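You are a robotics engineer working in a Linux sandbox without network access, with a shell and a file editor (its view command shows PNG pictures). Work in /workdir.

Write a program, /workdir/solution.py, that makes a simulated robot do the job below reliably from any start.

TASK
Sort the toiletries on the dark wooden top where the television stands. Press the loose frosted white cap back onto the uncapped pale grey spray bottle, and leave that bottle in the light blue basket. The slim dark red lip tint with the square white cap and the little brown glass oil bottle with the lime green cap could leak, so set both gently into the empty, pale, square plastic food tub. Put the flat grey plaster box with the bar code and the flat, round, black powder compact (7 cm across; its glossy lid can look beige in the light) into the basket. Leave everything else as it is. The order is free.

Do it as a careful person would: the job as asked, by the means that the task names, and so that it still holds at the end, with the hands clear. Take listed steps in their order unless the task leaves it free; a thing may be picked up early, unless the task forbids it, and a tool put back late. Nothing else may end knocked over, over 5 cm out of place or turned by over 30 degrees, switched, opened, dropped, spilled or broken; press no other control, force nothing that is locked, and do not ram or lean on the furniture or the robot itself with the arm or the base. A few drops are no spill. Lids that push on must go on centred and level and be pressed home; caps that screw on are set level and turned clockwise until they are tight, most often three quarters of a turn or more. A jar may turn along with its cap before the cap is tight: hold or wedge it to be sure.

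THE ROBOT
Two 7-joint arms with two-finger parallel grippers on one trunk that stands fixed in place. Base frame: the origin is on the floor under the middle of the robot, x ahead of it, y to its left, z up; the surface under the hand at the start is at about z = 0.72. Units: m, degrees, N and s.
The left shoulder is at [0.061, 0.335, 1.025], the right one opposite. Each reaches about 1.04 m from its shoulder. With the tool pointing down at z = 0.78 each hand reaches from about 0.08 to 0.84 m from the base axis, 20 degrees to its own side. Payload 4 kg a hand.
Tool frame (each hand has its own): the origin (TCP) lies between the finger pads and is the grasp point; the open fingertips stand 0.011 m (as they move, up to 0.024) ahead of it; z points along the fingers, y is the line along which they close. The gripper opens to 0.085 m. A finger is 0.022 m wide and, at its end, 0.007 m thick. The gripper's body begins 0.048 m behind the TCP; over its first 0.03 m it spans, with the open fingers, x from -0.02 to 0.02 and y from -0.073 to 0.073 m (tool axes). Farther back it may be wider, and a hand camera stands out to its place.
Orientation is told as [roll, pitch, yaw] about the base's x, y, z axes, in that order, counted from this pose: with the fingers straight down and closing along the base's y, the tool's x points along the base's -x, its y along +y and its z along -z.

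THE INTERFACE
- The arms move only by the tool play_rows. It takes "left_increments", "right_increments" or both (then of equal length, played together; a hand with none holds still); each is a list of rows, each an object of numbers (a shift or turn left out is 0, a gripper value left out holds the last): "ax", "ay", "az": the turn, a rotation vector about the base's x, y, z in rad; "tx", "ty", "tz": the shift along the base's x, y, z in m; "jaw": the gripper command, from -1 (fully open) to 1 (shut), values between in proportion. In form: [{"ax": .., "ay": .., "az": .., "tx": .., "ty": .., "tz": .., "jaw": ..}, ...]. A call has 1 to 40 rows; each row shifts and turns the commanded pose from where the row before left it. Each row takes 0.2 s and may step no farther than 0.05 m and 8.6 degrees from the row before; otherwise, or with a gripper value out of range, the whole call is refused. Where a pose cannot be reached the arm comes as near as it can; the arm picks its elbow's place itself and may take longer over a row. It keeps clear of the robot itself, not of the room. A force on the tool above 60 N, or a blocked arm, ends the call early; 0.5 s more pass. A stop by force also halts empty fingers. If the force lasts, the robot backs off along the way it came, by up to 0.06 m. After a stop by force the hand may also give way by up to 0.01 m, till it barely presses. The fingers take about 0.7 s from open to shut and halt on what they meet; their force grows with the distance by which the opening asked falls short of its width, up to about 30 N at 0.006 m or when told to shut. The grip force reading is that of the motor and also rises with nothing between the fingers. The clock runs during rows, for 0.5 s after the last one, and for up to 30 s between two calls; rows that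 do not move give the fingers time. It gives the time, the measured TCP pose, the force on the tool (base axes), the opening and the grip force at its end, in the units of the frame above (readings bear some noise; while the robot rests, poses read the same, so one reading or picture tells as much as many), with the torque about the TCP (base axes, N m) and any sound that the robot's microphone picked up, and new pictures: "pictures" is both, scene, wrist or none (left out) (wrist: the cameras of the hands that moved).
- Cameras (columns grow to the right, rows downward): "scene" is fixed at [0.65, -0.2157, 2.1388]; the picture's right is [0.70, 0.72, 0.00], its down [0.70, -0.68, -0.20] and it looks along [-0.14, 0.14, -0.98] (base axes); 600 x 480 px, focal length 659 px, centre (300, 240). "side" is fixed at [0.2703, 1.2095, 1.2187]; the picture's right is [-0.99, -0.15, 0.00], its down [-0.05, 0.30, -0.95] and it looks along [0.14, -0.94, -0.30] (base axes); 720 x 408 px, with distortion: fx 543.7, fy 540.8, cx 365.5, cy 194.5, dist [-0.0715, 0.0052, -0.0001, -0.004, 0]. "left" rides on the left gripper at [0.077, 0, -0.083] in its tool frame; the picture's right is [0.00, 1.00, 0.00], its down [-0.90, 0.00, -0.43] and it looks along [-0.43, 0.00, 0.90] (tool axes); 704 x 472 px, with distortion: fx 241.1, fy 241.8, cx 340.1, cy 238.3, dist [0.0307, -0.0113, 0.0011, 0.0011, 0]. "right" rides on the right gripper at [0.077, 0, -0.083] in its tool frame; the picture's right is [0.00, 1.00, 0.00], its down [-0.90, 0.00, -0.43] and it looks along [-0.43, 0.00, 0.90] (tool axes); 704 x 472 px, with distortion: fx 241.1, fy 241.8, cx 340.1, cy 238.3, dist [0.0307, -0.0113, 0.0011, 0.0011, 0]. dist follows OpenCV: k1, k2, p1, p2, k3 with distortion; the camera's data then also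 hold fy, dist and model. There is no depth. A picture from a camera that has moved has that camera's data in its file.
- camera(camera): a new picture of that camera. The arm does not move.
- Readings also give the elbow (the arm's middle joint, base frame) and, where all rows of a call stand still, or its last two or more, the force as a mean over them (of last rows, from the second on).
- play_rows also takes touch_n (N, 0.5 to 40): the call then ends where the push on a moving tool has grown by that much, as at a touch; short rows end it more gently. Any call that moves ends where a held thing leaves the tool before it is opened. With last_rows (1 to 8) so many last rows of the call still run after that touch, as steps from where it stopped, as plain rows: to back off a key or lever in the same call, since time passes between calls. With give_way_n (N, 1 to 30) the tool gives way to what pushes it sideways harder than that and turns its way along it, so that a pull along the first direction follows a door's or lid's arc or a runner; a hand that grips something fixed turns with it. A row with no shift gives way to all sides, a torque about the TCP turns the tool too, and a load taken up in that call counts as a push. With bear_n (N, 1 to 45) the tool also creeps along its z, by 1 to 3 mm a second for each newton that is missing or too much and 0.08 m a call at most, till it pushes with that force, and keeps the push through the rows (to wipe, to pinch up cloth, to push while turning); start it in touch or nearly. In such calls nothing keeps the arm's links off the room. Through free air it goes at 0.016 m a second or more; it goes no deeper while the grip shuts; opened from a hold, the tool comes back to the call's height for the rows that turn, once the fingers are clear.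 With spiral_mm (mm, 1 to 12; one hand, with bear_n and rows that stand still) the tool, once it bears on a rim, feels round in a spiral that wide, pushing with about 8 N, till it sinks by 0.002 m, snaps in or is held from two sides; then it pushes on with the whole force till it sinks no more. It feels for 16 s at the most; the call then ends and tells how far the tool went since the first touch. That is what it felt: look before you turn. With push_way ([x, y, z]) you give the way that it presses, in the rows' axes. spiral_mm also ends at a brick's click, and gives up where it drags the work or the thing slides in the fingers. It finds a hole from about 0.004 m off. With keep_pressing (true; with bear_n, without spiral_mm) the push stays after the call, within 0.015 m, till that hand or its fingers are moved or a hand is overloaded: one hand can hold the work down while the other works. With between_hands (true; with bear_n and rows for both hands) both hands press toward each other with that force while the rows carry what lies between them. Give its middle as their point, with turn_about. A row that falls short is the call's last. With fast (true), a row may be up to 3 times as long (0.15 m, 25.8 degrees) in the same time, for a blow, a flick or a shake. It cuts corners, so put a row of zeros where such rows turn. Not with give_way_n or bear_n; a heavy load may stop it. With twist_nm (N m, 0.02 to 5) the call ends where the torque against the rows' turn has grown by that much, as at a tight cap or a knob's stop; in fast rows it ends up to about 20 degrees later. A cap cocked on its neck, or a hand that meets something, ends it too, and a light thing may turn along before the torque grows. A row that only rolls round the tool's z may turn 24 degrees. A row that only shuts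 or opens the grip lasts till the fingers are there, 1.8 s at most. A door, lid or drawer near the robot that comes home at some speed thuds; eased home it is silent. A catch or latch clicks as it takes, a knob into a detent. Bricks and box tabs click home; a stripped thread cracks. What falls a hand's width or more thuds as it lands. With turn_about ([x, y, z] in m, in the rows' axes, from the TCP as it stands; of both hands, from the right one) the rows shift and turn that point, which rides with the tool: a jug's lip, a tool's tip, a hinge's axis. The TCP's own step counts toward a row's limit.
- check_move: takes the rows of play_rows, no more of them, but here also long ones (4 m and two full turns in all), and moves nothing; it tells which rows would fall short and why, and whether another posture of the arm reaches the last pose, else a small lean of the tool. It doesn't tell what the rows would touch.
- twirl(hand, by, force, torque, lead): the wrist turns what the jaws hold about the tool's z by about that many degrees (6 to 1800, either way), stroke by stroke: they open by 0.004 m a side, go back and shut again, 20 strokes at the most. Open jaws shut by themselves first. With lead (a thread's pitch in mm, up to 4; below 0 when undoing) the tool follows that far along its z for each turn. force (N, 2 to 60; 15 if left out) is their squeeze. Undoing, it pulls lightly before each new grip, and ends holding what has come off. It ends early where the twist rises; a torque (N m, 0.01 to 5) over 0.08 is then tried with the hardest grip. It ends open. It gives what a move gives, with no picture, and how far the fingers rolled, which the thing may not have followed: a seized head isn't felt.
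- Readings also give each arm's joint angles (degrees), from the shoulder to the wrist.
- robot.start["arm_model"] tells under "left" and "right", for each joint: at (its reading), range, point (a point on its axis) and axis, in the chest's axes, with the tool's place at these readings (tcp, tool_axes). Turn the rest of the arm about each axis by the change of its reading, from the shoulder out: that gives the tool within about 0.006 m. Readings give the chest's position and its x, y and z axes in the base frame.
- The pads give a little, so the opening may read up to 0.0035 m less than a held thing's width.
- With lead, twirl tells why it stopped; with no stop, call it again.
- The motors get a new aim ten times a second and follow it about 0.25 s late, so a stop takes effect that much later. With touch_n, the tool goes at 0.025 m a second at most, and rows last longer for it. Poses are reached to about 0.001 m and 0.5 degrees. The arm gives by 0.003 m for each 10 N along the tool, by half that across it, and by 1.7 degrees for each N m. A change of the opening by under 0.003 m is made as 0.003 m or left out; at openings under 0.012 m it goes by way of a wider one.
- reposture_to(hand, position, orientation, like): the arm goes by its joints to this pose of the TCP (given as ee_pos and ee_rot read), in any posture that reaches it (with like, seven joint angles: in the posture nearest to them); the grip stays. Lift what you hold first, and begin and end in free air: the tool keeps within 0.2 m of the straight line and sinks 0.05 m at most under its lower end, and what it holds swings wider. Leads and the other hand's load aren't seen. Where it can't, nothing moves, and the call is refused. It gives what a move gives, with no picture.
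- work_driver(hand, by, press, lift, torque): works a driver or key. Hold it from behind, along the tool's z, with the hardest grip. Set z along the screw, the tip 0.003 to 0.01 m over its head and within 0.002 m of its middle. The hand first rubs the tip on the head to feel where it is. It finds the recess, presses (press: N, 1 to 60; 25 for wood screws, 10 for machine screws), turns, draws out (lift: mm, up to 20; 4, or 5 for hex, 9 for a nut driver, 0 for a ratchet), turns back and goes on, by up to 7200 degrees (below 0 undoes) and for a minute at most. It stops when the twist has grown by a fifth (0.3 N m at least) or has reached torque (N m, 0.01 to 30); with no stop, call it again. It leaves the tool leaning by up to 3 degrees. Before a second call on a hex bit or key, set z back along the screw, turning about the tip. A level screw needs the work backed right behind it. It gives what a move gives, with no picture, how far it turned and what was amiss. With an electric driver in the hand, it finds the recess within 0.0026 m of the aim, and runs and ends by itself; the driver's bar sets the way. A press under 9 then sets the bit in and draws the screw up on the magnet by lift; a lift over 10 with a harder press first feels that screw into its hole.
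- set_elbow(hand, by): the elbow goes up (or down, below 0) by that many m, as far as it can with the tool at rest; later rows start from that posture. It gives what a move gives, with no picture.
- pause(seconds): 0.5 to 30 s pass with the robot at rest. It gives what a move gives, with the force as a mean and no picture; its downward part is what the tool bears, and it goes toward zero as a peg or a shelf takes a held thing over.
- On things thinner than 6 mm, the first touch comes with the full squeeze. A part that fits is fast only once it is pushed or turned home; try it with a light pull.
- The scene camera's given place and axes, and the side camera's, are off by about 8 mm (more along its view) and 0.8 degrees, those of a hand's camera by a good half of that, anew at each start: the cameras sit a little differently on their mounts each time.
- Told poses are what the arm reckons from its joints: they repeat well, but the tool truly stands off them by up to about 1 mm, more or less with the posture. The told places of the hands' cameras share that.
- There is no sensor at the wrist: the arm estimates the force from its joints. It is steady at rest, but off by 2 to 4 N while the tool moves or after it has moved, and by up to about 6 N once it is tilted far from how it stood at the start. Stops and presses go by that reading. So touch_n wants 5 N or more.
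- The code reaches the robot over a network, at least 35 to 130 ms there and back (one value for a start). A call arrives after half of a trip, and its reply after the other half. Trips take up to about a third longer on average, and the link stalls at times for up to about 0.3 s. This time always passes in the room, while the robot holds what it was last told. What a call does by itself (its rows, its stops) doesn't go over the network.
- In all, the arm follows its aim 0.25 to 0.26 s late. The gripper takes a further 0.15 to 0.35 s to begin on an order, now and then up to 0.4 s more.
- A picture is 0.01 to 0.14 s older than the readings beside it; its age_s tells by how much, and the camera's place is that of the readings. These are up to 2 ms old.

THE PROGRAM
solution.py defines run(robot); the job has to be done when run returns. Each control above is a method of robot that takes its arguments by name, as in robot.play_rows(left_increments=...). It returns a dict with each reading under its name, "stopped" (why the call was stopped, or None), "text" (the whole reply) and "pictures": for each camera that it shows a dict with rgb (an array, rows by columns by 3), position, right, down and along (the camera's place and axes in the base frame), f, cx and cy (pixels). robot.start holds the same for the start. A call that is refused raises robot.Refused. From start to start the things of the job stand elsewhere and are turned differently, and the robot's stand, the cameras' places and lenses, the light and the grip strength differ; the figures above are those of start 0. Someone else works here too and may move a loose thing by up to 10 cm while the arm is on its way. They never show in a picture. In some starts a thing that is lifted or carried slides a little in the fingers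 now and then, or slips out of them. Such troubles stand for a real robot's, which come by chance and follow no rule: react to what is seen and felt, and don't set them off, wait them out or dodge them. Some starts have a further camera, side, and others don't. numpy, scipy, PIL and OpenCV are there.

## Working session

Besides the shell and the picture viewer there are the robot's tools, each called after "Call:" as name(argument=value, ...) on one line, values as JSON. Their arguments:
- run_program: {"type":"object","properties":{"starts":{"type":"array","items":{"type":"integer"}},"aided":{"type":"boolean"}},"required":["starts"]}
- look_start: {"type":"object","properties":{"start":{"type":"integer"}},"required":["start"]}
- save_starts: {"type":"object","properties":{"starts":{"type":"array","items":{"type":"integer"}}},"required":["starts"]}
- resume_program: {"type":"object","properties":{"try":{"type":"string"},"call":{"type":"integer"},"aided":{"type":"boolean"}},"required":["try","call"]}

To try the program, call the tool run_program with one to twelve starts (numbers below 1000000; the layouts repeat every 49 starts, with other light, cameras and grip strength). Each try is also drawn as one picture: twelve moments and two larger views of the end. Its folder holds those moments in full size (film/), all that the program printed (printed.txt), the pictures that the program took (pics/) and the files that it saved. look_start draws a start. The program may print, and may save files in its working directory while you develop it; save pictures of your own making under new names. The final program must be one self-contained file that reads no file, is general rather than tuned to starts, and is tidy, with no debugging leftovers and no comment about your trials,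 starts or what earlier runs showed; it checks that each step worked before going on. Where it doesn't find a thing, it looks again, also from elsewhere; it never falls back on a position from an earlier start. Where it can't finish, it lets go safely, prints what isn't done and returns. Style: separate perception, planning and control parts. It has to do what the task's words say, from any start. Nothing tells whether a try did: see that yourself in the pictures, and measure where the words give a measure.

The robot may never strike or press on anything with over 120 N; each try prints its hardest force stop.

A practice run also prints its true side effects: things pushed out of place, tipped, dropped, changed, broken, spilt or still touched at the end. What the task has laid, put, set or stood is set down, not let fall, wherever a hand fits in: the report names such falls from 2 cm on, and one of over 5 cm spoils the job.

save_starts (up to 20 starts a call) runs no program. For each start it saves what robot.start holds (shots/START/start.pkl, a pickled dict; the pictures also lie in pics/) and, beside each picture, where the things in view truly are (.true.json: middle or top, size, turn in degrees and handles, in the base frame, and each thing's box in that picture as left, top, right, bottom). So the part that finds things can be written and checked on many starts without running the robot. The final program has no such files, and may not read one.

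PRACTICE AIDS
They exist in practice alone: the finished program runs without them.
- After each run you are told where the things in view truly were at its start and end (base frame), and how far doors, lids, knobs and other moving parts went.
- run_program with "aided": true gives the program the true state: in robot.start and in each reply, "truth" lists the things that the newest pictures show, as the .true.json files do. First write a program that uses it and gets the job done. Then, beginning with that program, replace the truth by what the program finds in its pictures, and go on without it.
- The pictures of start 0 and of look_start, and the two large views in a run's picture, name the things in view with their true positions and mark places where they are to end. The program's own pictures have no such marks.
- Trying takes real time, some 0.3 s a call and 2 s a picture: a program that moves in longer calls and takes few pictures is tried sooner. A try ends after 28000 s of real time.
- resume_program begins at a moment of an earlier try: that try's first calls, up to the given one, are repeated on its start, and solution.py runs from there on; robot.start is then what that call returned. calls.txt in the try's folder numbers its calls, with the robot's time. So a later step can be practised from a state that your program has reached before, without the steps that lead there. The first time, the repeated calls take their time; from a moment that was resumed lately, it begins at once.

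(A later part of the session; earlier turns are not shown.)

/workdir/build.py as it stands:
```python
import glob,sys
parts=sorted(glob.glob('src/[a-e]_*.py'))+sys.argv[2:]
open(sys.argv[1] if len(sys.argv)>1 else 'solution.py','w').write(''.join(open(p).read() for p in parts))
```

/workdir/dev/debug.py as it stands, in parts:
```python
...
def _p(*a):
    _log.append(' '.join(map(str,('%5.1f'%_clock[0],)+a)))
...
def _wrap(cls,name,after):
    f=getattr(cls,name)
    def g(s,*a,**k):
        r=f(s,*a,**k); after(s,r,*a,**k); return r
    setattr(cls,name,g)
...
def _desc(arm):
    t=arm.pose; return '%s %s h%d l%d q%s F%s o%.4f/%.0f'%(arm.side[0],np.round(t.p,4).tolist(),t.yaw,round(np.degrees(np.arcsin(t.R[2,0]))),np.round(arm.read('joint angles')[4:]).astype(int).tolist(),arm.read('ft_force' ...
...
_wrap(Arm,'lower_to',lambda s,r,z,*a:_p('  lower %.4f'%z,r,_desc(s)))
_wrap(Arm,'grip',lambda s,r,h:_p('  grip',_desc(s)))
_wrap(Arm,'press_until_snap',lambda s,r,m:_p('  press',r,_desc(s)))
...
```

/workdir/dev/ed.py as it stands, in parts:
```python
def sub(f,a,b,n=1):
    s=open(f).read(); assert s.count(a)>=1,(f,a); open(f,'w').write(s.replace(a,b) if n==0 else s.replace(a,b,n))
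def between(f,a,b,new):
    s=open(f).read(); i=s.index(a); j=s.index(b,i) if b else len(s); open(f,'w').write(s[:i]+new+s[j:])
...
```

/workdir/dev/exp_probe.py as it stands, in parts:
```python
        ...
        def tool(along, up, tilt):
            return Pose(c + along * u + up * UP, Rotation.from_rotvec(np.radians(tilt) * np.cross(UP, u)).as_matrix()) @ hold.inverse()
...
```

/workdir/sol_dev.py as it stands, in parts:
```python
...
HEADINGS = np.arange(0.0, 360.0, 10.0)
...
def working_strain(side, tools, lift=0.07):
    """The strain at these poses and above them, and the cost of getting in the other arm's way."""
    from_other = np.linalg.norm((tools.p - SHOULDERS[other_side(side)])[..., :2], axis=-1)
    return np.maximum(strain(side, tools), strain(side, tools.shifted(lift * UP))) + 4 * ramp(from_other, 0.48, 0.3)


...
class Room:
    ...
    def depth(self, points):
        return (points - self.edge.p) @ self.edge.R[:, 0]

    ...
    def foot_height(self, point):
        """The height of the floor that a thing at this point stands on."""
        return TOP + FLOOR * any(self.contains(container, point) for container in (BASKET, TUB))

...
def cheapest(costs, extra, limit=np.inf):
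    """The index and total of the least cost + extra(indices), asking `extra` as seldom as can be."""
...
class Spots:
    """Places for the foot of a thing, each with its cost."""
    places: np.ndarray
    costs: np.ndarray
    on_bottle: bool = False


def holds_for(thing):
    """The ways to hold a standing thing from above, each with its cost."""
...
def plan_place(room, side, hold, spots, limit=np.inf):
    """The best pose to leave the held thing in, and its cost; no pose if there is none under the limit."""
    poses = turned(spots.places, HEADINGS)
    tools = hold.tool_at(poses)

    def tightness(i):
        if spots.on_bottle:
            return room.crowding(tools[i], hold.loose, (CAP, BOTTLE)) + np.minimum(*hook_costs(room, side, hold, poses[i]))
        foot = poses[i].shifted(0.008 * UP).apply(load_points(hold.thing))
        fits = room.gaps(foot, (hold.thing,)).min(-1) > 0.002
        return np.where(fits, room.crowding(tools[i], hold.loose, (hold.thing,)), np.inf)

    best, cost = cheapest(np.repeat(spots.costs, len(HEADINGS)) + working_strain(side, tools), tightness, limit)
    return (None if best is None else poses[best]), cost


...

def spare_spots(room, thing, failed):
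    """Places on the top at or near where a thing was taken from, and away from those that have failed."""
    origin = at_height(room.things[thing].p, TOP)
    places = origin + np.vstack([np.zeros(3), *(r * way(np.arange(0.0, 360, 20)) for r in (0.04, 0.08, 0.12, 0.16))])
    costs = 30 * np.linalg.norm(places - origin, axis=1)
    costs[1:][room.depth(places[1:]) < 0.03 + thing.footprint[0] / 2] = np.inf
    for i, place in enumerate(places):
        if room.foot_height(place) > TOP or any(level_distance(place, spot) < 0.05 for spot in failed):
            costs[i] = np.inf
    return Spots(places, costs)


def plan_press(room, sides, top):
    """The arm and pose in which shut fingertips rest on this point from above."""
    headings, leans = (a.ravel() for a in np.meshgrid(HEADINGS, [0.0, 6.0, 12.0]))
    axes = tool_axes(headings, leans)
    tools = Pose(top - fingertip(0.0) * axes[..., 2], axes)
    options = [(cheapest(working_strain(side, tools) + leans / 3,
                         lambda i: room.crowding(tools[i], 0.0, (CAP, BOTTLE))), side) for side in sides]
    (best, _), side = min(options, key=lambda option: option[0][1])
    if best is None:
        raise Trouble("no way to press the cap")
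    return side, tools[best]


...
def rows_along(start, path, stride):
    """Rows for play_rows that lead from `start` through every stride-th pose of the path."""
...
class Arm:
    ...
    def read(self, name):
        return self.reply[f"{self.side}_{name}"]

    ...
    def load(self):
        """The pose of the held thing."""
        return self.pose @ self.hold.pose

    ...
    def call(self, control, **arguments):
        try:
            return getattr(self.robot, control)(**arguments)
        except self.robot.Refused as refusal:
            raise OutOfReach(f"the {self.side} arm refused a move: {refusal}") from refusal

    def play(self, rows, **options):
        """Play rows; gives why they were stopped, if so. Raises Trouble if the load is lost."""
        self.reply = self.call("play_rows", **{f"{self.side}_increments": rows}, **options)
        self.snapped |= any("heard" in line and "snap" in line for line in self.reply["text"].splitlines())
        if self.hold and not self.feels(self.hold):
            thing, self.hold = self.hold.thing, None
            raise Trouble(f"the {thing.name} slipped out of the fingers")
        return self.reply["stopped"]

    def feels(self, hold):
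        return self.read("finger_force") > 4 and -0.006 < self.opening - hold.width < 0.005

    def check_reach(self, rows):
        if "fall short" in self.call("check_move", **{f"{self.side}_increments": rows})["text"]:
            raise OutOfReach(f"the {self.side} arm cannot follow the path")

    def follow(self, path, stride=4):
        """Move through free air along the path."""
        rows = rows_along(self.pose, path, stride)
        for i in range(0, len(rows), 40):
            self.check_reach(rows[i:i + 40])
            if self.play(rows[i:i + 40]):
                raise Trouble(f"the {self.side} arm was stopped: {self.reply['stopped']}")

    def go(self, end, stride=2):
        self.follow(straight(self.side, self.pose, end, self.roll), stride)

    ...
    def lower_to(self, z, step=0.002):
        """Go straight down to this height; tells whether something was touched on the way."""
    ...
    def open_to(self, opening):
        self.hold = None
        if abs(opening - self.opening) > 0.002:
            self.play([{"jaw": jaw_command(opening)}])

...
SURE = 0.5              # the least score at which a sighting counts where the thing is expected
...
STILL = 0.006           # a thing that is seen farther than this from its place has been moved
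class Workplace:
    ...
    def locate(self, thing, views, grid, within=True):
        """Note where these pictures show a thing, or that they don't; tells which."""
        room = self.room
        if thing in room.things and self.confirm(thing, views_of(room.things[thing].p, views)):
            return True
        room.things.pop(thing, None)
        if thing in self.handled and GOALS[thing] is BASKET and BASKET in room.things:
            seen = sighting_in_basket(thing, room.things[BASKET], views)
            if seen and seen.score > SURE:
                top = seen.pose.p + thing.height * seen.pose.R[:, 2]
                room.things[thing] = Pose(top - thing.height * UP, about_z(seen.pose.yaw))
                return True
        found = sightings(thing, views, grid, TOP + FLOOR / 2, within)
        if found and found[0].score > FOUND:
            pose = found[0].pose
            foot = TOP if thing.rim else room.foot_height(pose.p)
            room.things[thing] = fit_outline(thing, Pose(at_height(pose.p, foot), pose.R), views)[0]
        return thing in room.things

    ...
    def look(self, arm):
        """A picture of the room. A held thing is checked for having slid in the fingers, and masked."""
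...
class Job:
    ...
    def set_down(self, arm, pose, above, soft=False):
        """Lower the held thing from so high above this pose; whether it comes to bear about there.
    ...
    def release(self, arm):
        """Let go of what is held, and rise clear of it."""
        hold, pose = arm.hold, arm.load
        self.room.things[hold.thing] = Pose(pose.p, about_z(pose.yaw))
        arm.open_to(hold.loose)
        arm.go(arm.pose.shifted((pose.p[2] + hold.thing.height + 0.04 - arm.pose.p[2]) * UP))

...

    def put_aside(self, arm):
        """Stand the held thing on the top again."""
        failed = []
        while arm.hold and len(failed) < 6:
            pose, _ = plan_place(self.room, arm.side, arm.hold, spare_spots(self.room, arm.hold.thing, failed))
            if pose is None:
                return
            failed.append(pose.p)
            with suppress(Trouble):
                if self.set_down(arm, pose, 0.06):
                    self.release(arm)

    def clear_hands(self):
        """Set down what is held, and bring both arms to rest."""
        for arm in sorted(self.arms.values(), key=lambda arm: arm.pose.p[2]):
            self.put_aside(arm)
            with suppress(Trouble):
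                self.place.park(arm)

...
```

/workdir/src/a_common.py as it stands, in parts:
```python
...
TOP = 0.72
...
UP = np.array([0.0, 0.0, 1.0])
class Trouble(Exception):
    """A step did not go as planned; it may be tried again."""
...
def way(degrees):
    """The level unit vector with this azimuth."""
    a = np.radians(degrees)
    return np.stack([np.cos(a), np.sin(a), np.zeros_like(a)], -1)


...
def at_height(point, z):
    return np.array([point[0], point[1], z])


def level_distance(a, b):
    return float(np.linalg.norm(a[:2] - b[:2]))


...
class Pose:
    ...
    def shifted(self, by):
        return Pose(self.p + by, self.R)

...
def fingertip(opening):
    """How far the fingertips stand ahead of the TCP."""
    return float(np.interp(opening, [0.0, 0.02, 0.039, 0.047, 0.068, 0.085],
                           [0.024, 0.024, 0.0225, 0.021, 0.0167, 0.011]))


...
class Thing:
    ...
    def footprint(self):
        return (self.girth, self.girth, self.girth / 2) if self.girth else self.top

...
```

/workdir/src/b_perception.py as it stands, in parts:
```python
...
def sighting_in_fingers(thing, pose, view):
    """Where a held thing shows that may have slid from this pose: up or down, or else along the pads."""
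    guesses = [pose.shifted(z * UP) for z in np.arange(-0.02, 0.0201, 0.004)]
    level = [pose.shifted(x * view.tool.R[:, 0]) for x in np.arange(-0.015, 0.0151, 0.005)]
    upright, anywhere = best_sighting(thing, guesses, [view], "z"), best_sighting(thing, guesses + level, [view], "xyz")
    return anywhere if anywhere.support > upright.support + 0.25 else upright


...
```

```bash
cd /workdir; python -m dev.summ 'runs/02[01]*' | cut -c1-600; python -m dev.shoes 'runs/021*'; python -m dev.bias 'runs/021*'
```

```text
020_start11 hook [] ['confirm#44 powder compact False 0.06 1.00 err [20.6, 6', 'confirm#47 powder compact False 0.10 1.00 err [21.8, 6', "locate powder compact False ['0.28', '0.25']", 'confirm#73 lip tint False 0.25 0.92 err [3.6, 0.6, -7.'] ["'0.64 1.00', 'err [-6.6, 3.1, 0.0] tilt ", "'0.60 0.76', 'err [3.4, 0.9, -19.0] tilt", "'0.60 0.93', 'err [0.2, -0.0, -3.8] tilt"]
020_start21 hook [] [] ["'0.84 1.00', 'err [0.8, 0.1, -1.6] tilt "]
020_start22 hook [] ['confirm#37 lip tint False 0.25 0.00 err [5.1, 0.3, 5.1'] ["'0.69 1.00', 'err [-0.4, 2.2, -6.5] tilt", "'0.82 1.00', 'err [0.4, -0.9, 3.0] tilt "]
020_start32 hook ['[1.1,2.6,-3.8]t1 s0.96[-2.5,-2.4,-0.5]'] [] ["'0.76 1.00', 'err [-0.6, 0.6, 3.0] tilt "]
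020_start36 hook ['[-0.2,1.1,-5.0]t0 s0.80[0.2,-1.0,1.7]', '[-0.3,-0.3,-5.8]t3 s0.79[1.1,-2.0,4.8]'] ['confirm#67 lip tint False 0.34 1.00 err [-1.4, 2.1, 5.', 'confirm#67 powder compact False 0.16 1.00 err [12.4, -'] ["'0.88 1.00', 'err [0.1, -1.2, -0.2] tilt", "'0.32 1.00', 'err [-195.3, -152.6, 101.3", "'0.92 1.00', 'err [1.0, -1.2, -0.5] tilt"]
020_start46 hook [] ['confirm#36 lip tint False 0.14 0.88 err [-0.2, -5.3, -'] ["'0.80 1.00', 'err [1.6, 0.8, 0.5] tilt 2"]
021_start52 hook ['[-0.4,0.3,9.8]t1 s0.95[0.0,-0.1,-13.3]', '[0.1,0.9,-4.4]t1 s0.95[0.0,0.0,-0.1]', '[-0.5,-0.0,3.8]t1 s0.92[-0.0,-0.0,-4.9]'] ['locate oil bottle False []', "locate oil bottle False ['0.22']", 'confirm#104 lip tint False 0.42 1.00 err [0.4, -0.3, -', 'locate oil bottle False []'] ["'0.93 0.80', 'err [0.0, -0.3, 0.7] tilt ", "'0.79 0.74', 'err [2.7, -6.1, -1.2] tilt"]
021_start57 hook [] ["locate powder compact False ['0.26']", "locate powder compact False ['0.34', '0.27', '0.25']", "locate powder compact False ['0.34', '0.26', '0.25']", "locate powder compact False ['0.33', '0.31', '0.30']"] ["'0.67 0.68', 'err [-0.3, 0.1, -2.0] tilt", "'0.61 0.75', 'err [-0.2, -0.5, -4.0] til", "'0.63 0.65', 'err [-0.4, -0.8, -4.6] til", "'0.49 0.99', 'err [-1.4, -7.6, 8.4] tilt"]
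021_start61 hook ['[-0.1,0.4,3.3]t1 s0.88[-0.0,-0.0,-4.1]'] [] ["'0.89 1.00', 'err [-0.3, -0.1, 0.0] tilt", "'0.91 1.00', 'err [0.5, -0.2, 1.5] tilt "]
021_start65 hook [] ['confirm#27 oil bottle False 0.23 0.00 err [8.0, -5.2, '] ["'0.83 1.00', 'err [1.1, -0.5, 0.6] tilt "]
021_start68 direct ['[-0.0,0.6,6.8]t0 s1.00[0.0,0.0,-3.8]'] [] ["'0.76 1.00', 'err [-0.1, -0.3, 0.4] tilt"]
021_start75 direct [] [] ["'0.85 0.93', 'err [-1.6, 0.7, 1.8] tilt ", "'0.70 0.74', 'err [1.0, -7.1, -0.3] tilt"]
021_start86 direct [] [] ["'0.88 1.00', 'err [0.7, 0.1, 0.4] tilt 2", "'0.96 1.00', 'err [-1.4, 0.6, 0.4] tilt "]
021_start93 hook [] ['confirm#56 powder compact False 0.07 1.00 err [-2.7, 8', 'confirm#59 powder compact False 0.07 1.00 err [-3.0, 9', "locate powder compact False ['0.37', '0.30', '0.27']", "locate powder compact False ['0.27', '0.25', '0.23']", "locate powder compact False ['0.34', '0.28', '0.22']"] ["'0.41 0.92', 'err [-95.1, -8.1, 98.8] ti", "'0.72 0.66', 'err [-0.8, 2.4, 1.2] tilt ", "'0.66 0.68', 'err [-1.3, 1.0, -1.3] tilt", "'0.72 1.00', 'err [-4.7, 6.2, 4.6] tilt ", "'0.47 1.00', 'err [-0.1, 0.0, -2.0] tilt"]
021_start52 | [' 1mm  +0°', ' 0mm  -0°'] | powd plan-touch 12 F final 0.8  [37.6, -44.8] | plas plan-touch  2 T final 0.821  [43.4, -59.4]
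021_start57 | [' 1mm  +0°', ' 0mm  +0°'] | plas plan-touch 11 F final 0.82  [20.9, -45.6]
021_start61 | [' 1mm  +0°', ' 0mm  +0°'] | powd plan-touch 13 F final 0.8  [21.6, -45.8] | plas plan-touch -3 T final 0.819  [23.1, -56.0]
021_start65 | [' 1mm  +1°', ' 1mm  +0°'] | powd plan-touch 13 F final 0.801  [36.0, -46.0] | plas plan-touch  2 T final 0.82  [28.0, -46.9]
021_start68 | [' 0mm  +0°', ' 0mm  +0°'] | powd plan-touch 13 F final 0.801  [27.7, -45.3] | plas plan-touch  4 T final 0.82  [29.2, -47.9]
021_start75 | [' 0mm  +1°', ' 1mm  +0°'] | powd plan-touch 13 F final 0.8  [40.3, -45.9] | plas plan-touch -2 T final 0.82  [37.8, -59.4]
021_start86 | [' 0mm  +0°', ' 0mm  +0°'] | powd plan-touch 12 F final 0.801  [32.0, -45.8] | plas plan-touch  2 T final 0.821  [41.9, -51.5]
021_start93 | [' 1mm  +0°', ' 1mm  +0°'] | plas plan-touch 10 F final 0.809  [16.2, -44.9]
cap             n 32 along 0.14±0.63 side -0.01±0.40 | near n23 0.11 tan 0.81 | far 0.22 tan 0.51
basket          n 52 along 0.07±0.67 side 0.18±0.58 | near n0 0.00 tan 0.00 | far 0.07 tan 0.23
spray bottle    n  9 along 0.31±0.40 side -0.03±0.52 | near n0 0.00 tan 0.00 | far 0.31 tan 0.10
oil bottle      n 54 along 0.07±0.73 side 0.18±0.51 | near n16 0.37 tan 0.24 | far -0.05 tan 0.06
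lip tint        n 57 along 0.45±0.54 side 0.33±0.54 | near n12 0.75 tan 0.29 | far 0.37 tan 0.07
powder compact  n 48 along -0.22±0.84 side -0.01±0.54 | near n19 -0.10 tan 0.56 | far -0.29 tan 0.22
tub             n 35 along 0.19±0.63 side 0.21±0.38 | near n0 0.00 tan 0.00 | far 0.19 tan 0.00
plaster box     n 44 along 0.80±0.67 side 0.11±0.48 | near n27 0.78 tan 1.40 | far 0.83 tan 0.30
```

```bash
cd /workdir; cp solution.py /tmp/keep_solution.py; cat > solution.py <<'EOF'
def run(robot):
    s=robot.start
    print(s['text'][:900])
    r=robot.camera(camera='left')
    print([t for t in r.get('truth',[]) if 'oil' in t['name']])
EOF
```

```text
(no output)
```

Call:
resume_program(try="021_start52", call=149, aided=true)

```text
start 52: the program ran to its end; ended at 154 s after 1 calls; force stops 0; side effects: oil vial/cap is still touched; picture: runs/022_start52/film.png
truly, at the start (base frame, m): face mist bottle middle [0.588, -0.021, 0.779], turned -15.0 degrees; food box middle [0.891, 0.25, 0.745], turned -56.0 degrees; hair oil bottle middle [0.87, 0.148, 0.755], turned -135.0 degrees; powder compact middle [0.744, 0.198, 0.725], turned 147.0 degrees; plastic basket middle [0.632, 0.051, 0.774], turned -148.0 degrees; plaster box middle [0.397, -0.13, 0.729], turned -85.0 degrees; face mist bottle button middle [0.588, -0.021, 0.848], slid to -0.0 (shut 0.0, open 0.005); television middle [0.68, -0.206, 0.925], turned -135.0 degrees; pill box lid middle [0.442, -0.125, 0.732], turned to -0.0 degrees (shut 0.0, open 105.0); body scrub tube middle [0.571, 0.023, 0.782], turned 144.0 degrees; face mist bottle cap middle [0.552, -0.113, 0.738], turned -135.0 degrees; pill box middle [0.442, -0.125, 0.724], turned -157.0 degrees; paper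 slip middle [0.488, -0.086, 0.72], its own corners [[0.498, -0.037, 0.72], [0.44, -0.103, 0.72], [0.478, -0.136, 0.72], [0.536, -0.069, 0.72]], 100% lying open; floss box lid middle [0.531, -0.2, 0.733], turned to -0.0 degrees (shut 0.0, open 105.0); eraser middle [0.498, -0.193, 0.724], turned -130.0 degrees; day cream tube middle [0.568, 0.065, 0.78], turned 116.0 degrees
truly, at the end (base frame, m): face mist bottle middle [0.588, -0.021, 0.779], turned -15.0 degrees; food box middle [0.891, 0.25, 0.745], turned -56.0 degrees; hair oil bottle middle [0.869, 0.148, 0.761], turned -135.0 degrees; powder compact middle [0.744, 0.198, 0.725], turned 147.0 degrees; plastic basket middle [0.632, 0.051, 0.774], turned -148.0 degrees; plaster box middle [0.397, -0.13, 0.729], turned -85.0 degrees; lid middle [0.869, 0.148, 0.793], turned -135.0 degrees; television power button middle [0.885, 0.063, 0.759], slid to -0.0 (shut 0.0, open 0.002); cotton pad box middle [0.809, 0.041, 0.775], turned -135.0 degrees; powder compact lid middle [0.744, 0.198, 0.735], turned to -0.0 degrees (shut 0.0, open 110.0); cloudy pouch middle [1.008, 0.088, 0.726]; lip tint cap middle [0.675, 0.133, 0.803], turned -110.0 degrees; baby shoe middle [0.692, 0.069, 0.774]; soap box middle [0.687, 0.073, 0.74], turned -58.0 degrees; emery board middle [1.091, 0.127, 0.725], turned -45.0 degrees; baby shoe middle [0.645, 0.034, 0.774]
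truly, parts that move: face mist bottle button slides from 0 (shut) to 5 (open) mm: -0 at the start, -0 to -0 on the way, -0 at the end; pill box lid turns from 0 (shut) to 105 (open) degrees: -0 at the start, -0 to -0 on the way, -0 at the end; floss box lid turns from 0 (shut) to 105 (open) degrees: -0 at the start, -0 to -0 on the way, -0 at the end; powder compact lid turns from 0 (shut) to 110 (open) degrees: -0 at the start, -0 to -0 on the way, -0 at the end; television power button slides from 0 (shut) to 2 (open) mm: -0 at the start, -0 to -0 on the way, -0 at the end; earbud case lid turns from 0 (shut) to 105 (open) degrees: -0 at the start, -0 to -0 on the way, -0 at the end
time_s: 154.2
left_ee_pos: [0.8652, 0.1549, 0.8182]
left_ee_rot: [0.3, 31.0, 130.2]
left_ft_force: [0.1, -1.3, 0.1]
left_moment: [0.11, -0.04, -0.09]
left_opening: 0.0209
left_finger_force: 0.3
left_joint angles: [-0.7, 73.4, -22.2, 30.9, -1.8, 55.4, 48.8]
left_elbow: [0.462, 0.341, 1.1471]
right_ee_pos: [0.3361, -0.0983, 1.0248]
right_ee_rot: [0.1, 0.0, -140.1]
right_ft_force: [-2.0, 0.5, 0.2]
right_moment: [-0.13, -0.25, -0.04]
right_opening: 0.0
right_finger_force: 13.0
right_joint angles: [48.9, 8.7, 10.5, 101.2, -1.5, 70.3, 1.8]
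right_elbow: [0.107, -0.2849, 1.441]
left joints allow a turn about the tool's z of: [130.0, -230.0]
chest position: [-0.0001, -0.0, 1.0247]
chest axes: [[1.0, 0.0, 0.0], [0.0, 1.0, 0.0], [0.0, 0.0, 1.0]]
[{'name': 'hair oil bottle', 'centre': [0.87, 0.149, 0.773], 'size': [0.021, 0.021, 0.07], 'yaw': -134.0, 'tilt': 1, 'foot_top_z': [0.738, 0.808]}]
```

```bash
cd /workdir; cat > solution.py <<'EOF'
def run(robot):
    def show(r):
        t=[(t['centre'],t.get('tilt')) for t in r.get('truth',[]) or [] if 'oil' in t['name']]
        print(r['time_s'],r['left_ee_pos'],r['left_opening'],r['left_finger_force'],r['stopped'],t)
    for i in range(3):
        show(robot.play_rows(left_increments=[{}],pictures='wrist'))
    show(robot.play_rows(left_increments=[{'tz':0.02}]*3,pictures='wrist'))
    show(robot.pause(seconds=1))
EOF
```

```text
(no output)
```

Call:
resume_program(try="021_start52", call=149, aided=true)

```text
start 52: the program ran to its end; ended at 160 s after 5 calls; force stops 0; side effects: oil vial/cap is still touched; picture: runs/023_start52/film.png
truly, at the start (base frame, m): face mist bottle middle [0.588, -0.021, 0.779], turned -15.0 degrees; food box middle [0.891, 0.25, 0.745], turned -56.0 degrees; hair oil bottle middle [0.87, 0.148, 0.755], turned -135.0 degrees; powder compact middle [0.744, 0.198, 0.725], turned 147.0 degrees; plastic basket middle [0.632, 0.051, 0.774], turned -148.0 degrees; plaster box middle [0.397, -0.13, 0.729], turned -85.0 degrees; face mist bottle button middle [0.588, -0.021, 0.848], slid to -0.0 (shut 0.0, open 0.005); television middle [0.68, -0.206, 0.925], turned -135.0 degrees; pill box lid middle [0.442, -0.125, 0.732], turned to -0.0 degrees (shut 0.0, open 105.0); body scrub tube middle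 [0.571, 0.023, 0.782], turned 144.0 degrees; face mist bottle cap middle [0.552, -0.113, 0.738], turned -135.0 degrees; pill box middle [0.442, -0.125, 0.724], turned -157.0 degrees; paper slip middle [0.488, -0.086, 0.72], its own corners [[0.498, -0.037, 0.72], [0.44, -0.103, 0.72], [0.478, -0.136, 0.72], [0.536, -0.069, 0.72]], 100% lying open; floss box lid middle [0.531, -0.2, 0.733], turned to -0.0 degrees (shut 0.0, open 105.0); eraser middle [0.498, -0.193, 0.724], turned -130.0 degrees; day cream tube middle [0.568, 0.065, 0.78], turned 116.0 degrees
truly, at the end (base frame, m): face mist bottle middle [0.588, -0.021, 0.779], turned -15.0 degrees; food box middle [0.891, 0.25, 0.745], turned -56.0 degrees; hair oil bottle middle [0.869, 0.148, 0.819], turned -135.0 degrees; powder compact middle [0.744, 0.198, 0.725], turned 147.0 degrees; plastic basket middle [0.632, 0.051, 0.774], turned -148.0 degrees; plaster box middle [0.397, -0.13, 0.729], turned -85.0 degrees; lid middle [0.87, 0.148, 0.851], turned -135.0 degrees; television power button middle [0.885, 0.063, 0.759], slid to -0.0 (shut 0.0, open 0.002); cotton pad box middle [0.809, 0.041, 0.775], turned -135.0 degrees; powder compact lid middle [0.744, 0.198, 0.735], turned to -0.0 degrees (shut 0.0, open 110.0); lip tint cap middle [0.675, 0.133, 0.803], turned -110.0 degrees; baby shoe middle [0.692, 0.069, 0.774]; cloudy pouch middle [1.008, 0.088, 0.726]; soap box middle [0.687, 0.073, 0.74], turned -58.0 degrees; baby shoe middle [0.645, 0.034, 0.774]; emery board middle [1.091, 0.127, 0.725], turned -45.0 degrees
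truly, parts that move: face mist bottle button slides from 0 (shut) to 5 (open) mm: -0 at the start, -0 to -0 on the way, -0 at the end; pill box lid turns from 0 (shut) to 105 (open) degrees: -0 at the start, -0 to -0 on the way, -0 at the end; floss box lid turns from 0 (shut) to 105 (open) degrees: -0 at the start, -0 to -0 on the way, -0 at the end; television power button slides from 0 (shut) to 2 (open) mm: -0 at the start, -0 to -0 on the way, -0 at the end; powder compact lid turns from 0 (shut) to 110 (open) degrees: -0 at the start, -0 to -0 on the way, -0 at the end
155.5 [0.8649, 0.1548, 0.8183] 0.0144 18.2 None [([0.869, 0.148, 0.759], 2)]
156.3 [0.8649, 0.1548, 0.8183] 0.0144 17.9 None [([0.869, 0.148, 0.759], 2)]
157.1 [0.8649, 0.1548, 0.8183] 0.0144 18.1 None [([0.869, 0.148, 0.759], 2)]
158.3 [0.8647, 0.1547, 0.8777] 0.0144 17.5 None [([0.868, 0.148, 0.818], 2)]
159.9 [0.865, 0.1548, 0.8783] 0.0144 18.1 None [([0.869, 0.148, 0.819], 2)]
```

```bash
cd /workdir; cp /tmp/keep_solution.py solution.py; ls runs | tail -3; ls runs/023*/pics; cat runs/023*/printed.txt
```

```text
021_start93
022_start52
023_start52
172_left.json
172_left.png
173_left.json
173_left.png
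174_left.json
174_left.png
175_left.json
175_left.png
155.5 [0.8649, 0.1548, 0.8183] 0.0144 18.2 None [([0.869, 0.148, 0.759], 2)]
156.3 [0.8649, 0.1548, 0.8183] 0.0144 17.9 None [([0.869, 0.148, 0.759], 2)]
157.1 [0.8649, 0.1548, 0.8183] 0.0144 18.1 None [([0.869, 0.148, 0.759], 2)]
158.3 [0.8647, 0.1547, 0.8777] 0.0144 17.5 None [([0.868, 0.148, 0.818], 2)]
159.9 [0.865, 0.1548, 0.8783] 0.0144 18.1 None [([0.869, 0.148, 0.819], 2)]
```

```bash
cd /workdir; cat dev/ed.py; cat > /tmp/e1.py <<'EOF'
from dev.ed import *
sub(D,'''        if self.hold and not self.feels(self.hold):
            thing, self.hold = self.hold.thing, None
            raise Trouble(f"the {thing.name} slipped out of the fingers")
        return self.reply["stopped"]

    def feels(self, hold):
        return self.read("finger_force") > 4 and -0.006 < self.opening - hold.width < 0.005
''','''        stopped = self.reply["stopped"]
        if self.hold and not self.feels(self.hold):
            self.check_hold()
        return stopped

    @property
    def squeezing(self):
        return self.read("finger_force") > 4

    def feels(self, hold):
        return self.squeezing and -0.0045 < self.opening - hold.width < 0.005

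    def check_hold(self):
        """Let the fingers come to rest; raises Trouble if they are empty or have a new part of the load."""
        self.reply = self.call("pause", seconds=1.5)
        hold = self.hold
        if not self.feels(hold):
            self.hold = replace(hold, width=self.opening) if self.squeezing else None
            raise Trouble(f"the {hold.thing.name} slipped {'in' if self.hold else 'out of'} the fingers")
''')
sub(D,'''gives why they were stopped, if so. Raises Trouble if the load is lost."""''','''gives why they were stopped, if so. Raises Trouble if the load slips."""''')
between(D,'    def follow(self','    def go(self','''    def follow(self, path, stride=4):
        """Move through free air along the path; with a load, a short way at a time."""
        rows, count = rows_along(self.pose, path, stride), 4 if self.hold else 40
        for i in range(0, len(rows), count):
            if i % 40 == 0:
                self.check_reach(rows[i:i + 40])
            if stopped := self.play(rows[i:i + count]):
                raise Trouble(f"the {self.side} arm was stopped: {stopped}")

''')
sub(B,'''    guesses = [pose.shifted(z * UP) for z in np.arange(-0.02, 0.0201, 0.004)]
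''','''    pad_end = view.tool.p + fingertip(view.opening) * view.tool.R[:, 2]
    deepest = max(pose.p[2] + thing.height - pad_end[2], 0.012)
    guesses = [pose.shifted(z * UP) for z in np.arange(0.02, -deepest - 0.004, -0.004)]
''')
sub(J,'''            if seen and seen.score > SURE:
''','''            if seen and min(seen.support, seen.likeness) > SURE:
''')
sub(C,'''    on_bottle: bool = False

''','''    on_bottle: bool = False
    yaw: float = None   # the turn of the thing that is best kept, if any

''')
sub(C,'''    best, cost = cheapest(np.repeat(spots.costs, len(HEADINGS)) + working_strain(side, tools), tightness, limit)
''','''    costs = np.repeat(spots.costs, len(HEADINGS)) + working_strain(side, tools)
    if spots.yaw is not None:
        costs += 6 * (1 - poses.R[..., 0] @ way(spots.yaw))
    best, cost = cheapest(costs, tightness, limit)
''')
between(C,'def spare_spots','def plan_press','''def spare_spots(room, thing, load, failed):
    """Places on the top under or near a held thing, away from the edge and from those that have failed."""
    origin = at_height(load.p, TOP)
    places = origin + np.vstack([np.zeros(3), *(r * way(np.arange(0.0, 360, 15)) for r in np.arange(0.03, 0.25, 0.03))])
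    costs = 30 * np.linalg.norm(places - origin, axis=1)
    costs[room.depth(places) < 0.02 + thing.footprint[0] / 2] = np.inf
    for i, place in enumerate(places):
        if room.foot_height(place) > TOP or any(level_distance(place, spot) < 0.05 for spot in failed):
            costs[i] = np.inf
    return Spots(places, costs, yaw=load.yaw)


''')
between(J,'    def put_aside(self','    def clear_hands','''    def put_aside(self, arm):
        """Stand the held thing on the top again; failing that, let it go on whatever bears it."""
        failed = []
        while arm.hold and len(failed) < 6:
            self.place.look(arm)
            spots = spare_spots(self.room, arm.hold.thing, arm.load, failed)
            pose, _ = plan_place(self.room, arm.side, arm.hold, spots)
            if pose is None:
                break
            failed.append(pose.p)
            with suppress(Trouble):
                if self.set_down(arm, pose, 0.025):
                    self.release(arm)
        with suppress(Trouble):
            if arm.hold and arm.lower_to(TOP):
                self.release(arm)

''')
EOF
python /tmp/e1.py; grep -h "  grip" runs/02[01]*/log.txt | awk '{print $NF}' | sort | uniq -c | awk '{printf "%s ", $2}'
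```

```text
def sub(f,a,b,n=1):
    s=open(f).read(); assert s.count(a)>=1,(f,a); open(f,'w').write(s.replace(a,b) if n==0 else s.replace(a,b,n))
def between(f,a,b,new):
    s=open(f).read(); i=s.index(a); j=s.index(b,i) if b else len(s); open(f,'w').write(s[:i]+new+s[j:])
A,B,C,D,J=['src/'+n+'.py' for n in ('a_common','b_perception','c_planning','d_control','e_job')]
o0.0180/17 o0.0180/19 o0.0180/20 o0.0180/24 o0.0180/25 o0.0180/30 o0.0180/32 o0.0181/16 o0.0181/20 o0.0181/23 o0.0181/37 o0.0182/20 o0.0182/27 o0.0199/34 o0.0199/39 o0.0200/39 o0.0201/25 o0.0203/27 o0.0204/26 o0.0204/27 o0.0205/33 o0.0207/25 o0.0208/23 o0.0208/36 o0.0208/38 o0.0209/21 o0.0209/23 o0.0360/14 o0.0360/15 o0.0363/11 o0.0363/12 o0.0365/11 o0.0365/14 o0.0367/11 o0.0367/12 o0.0367/14 o0.0368/12 o0.0369/10 o0.0371/10 o0.0377/10 o0.0588/12 o0.0590/8 o0.0591/14 o0.0592/11 o0.0592/7 o0.0592/8 o0.0592/9 o0.0593/10 o0.0593/9 o0.0596/7 o0.0597/8 o0.0673/23 o0.0673/25 o0.0673/36 o0.0676/32 o0.0676/39 o0.0676/40 o0.0677/26 o0.0677/32 o0.0680/22 o0.0680/32 o0.0681/20 o0.0708/21 o0.0713/27 o0.0716/24 o0.0725/33 
```

```bash
cd /workdir; cat > /tmp/e1.py <<'EOF'
from dev.ed import *
sub(D,'''-0.0045 < self.opening - hold.width < 0.005''','''-0.0045 < self.opening - hold.width < 0.008''')
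sub(D,'''        if not self.feels(hold):
            self.hold = replace(hold, width=self.opening) if self.squeezing else None
            raise Trouble(f"the {hold.thing.name} slipped {'in' if self.hold else 'out of'} the fingers")
''','''        if not self.squeezing:
            self.open_to(hold.loose)
            raise Trouble(f"the {hold.thing.name} slipped out of the fingers")
        if not self.feels(hold):
            self.hold = replace(hold, width=self.opening)
            raise Trouble(f"the {hold.thing.name} slipped in the fingers")
''')
sub('dev/debug.py',"_wrap(Arm,'grip',","_wrap(Arm,'check_hold',lambda s,r:_p('  HOLD OK',_desc(s)))\n_wrap(Job,'put_aside',lambda s,r,a:a.hold and _p('  STILL HOLDS',_desc(a)))\n_wrap(Arm,'grip',")
EOF
python /tmp/e1.py; python build.py solution.py dev/debug.py; python build.py sol_dev.py; python -c "import solution"
```

```text
(no output)
```

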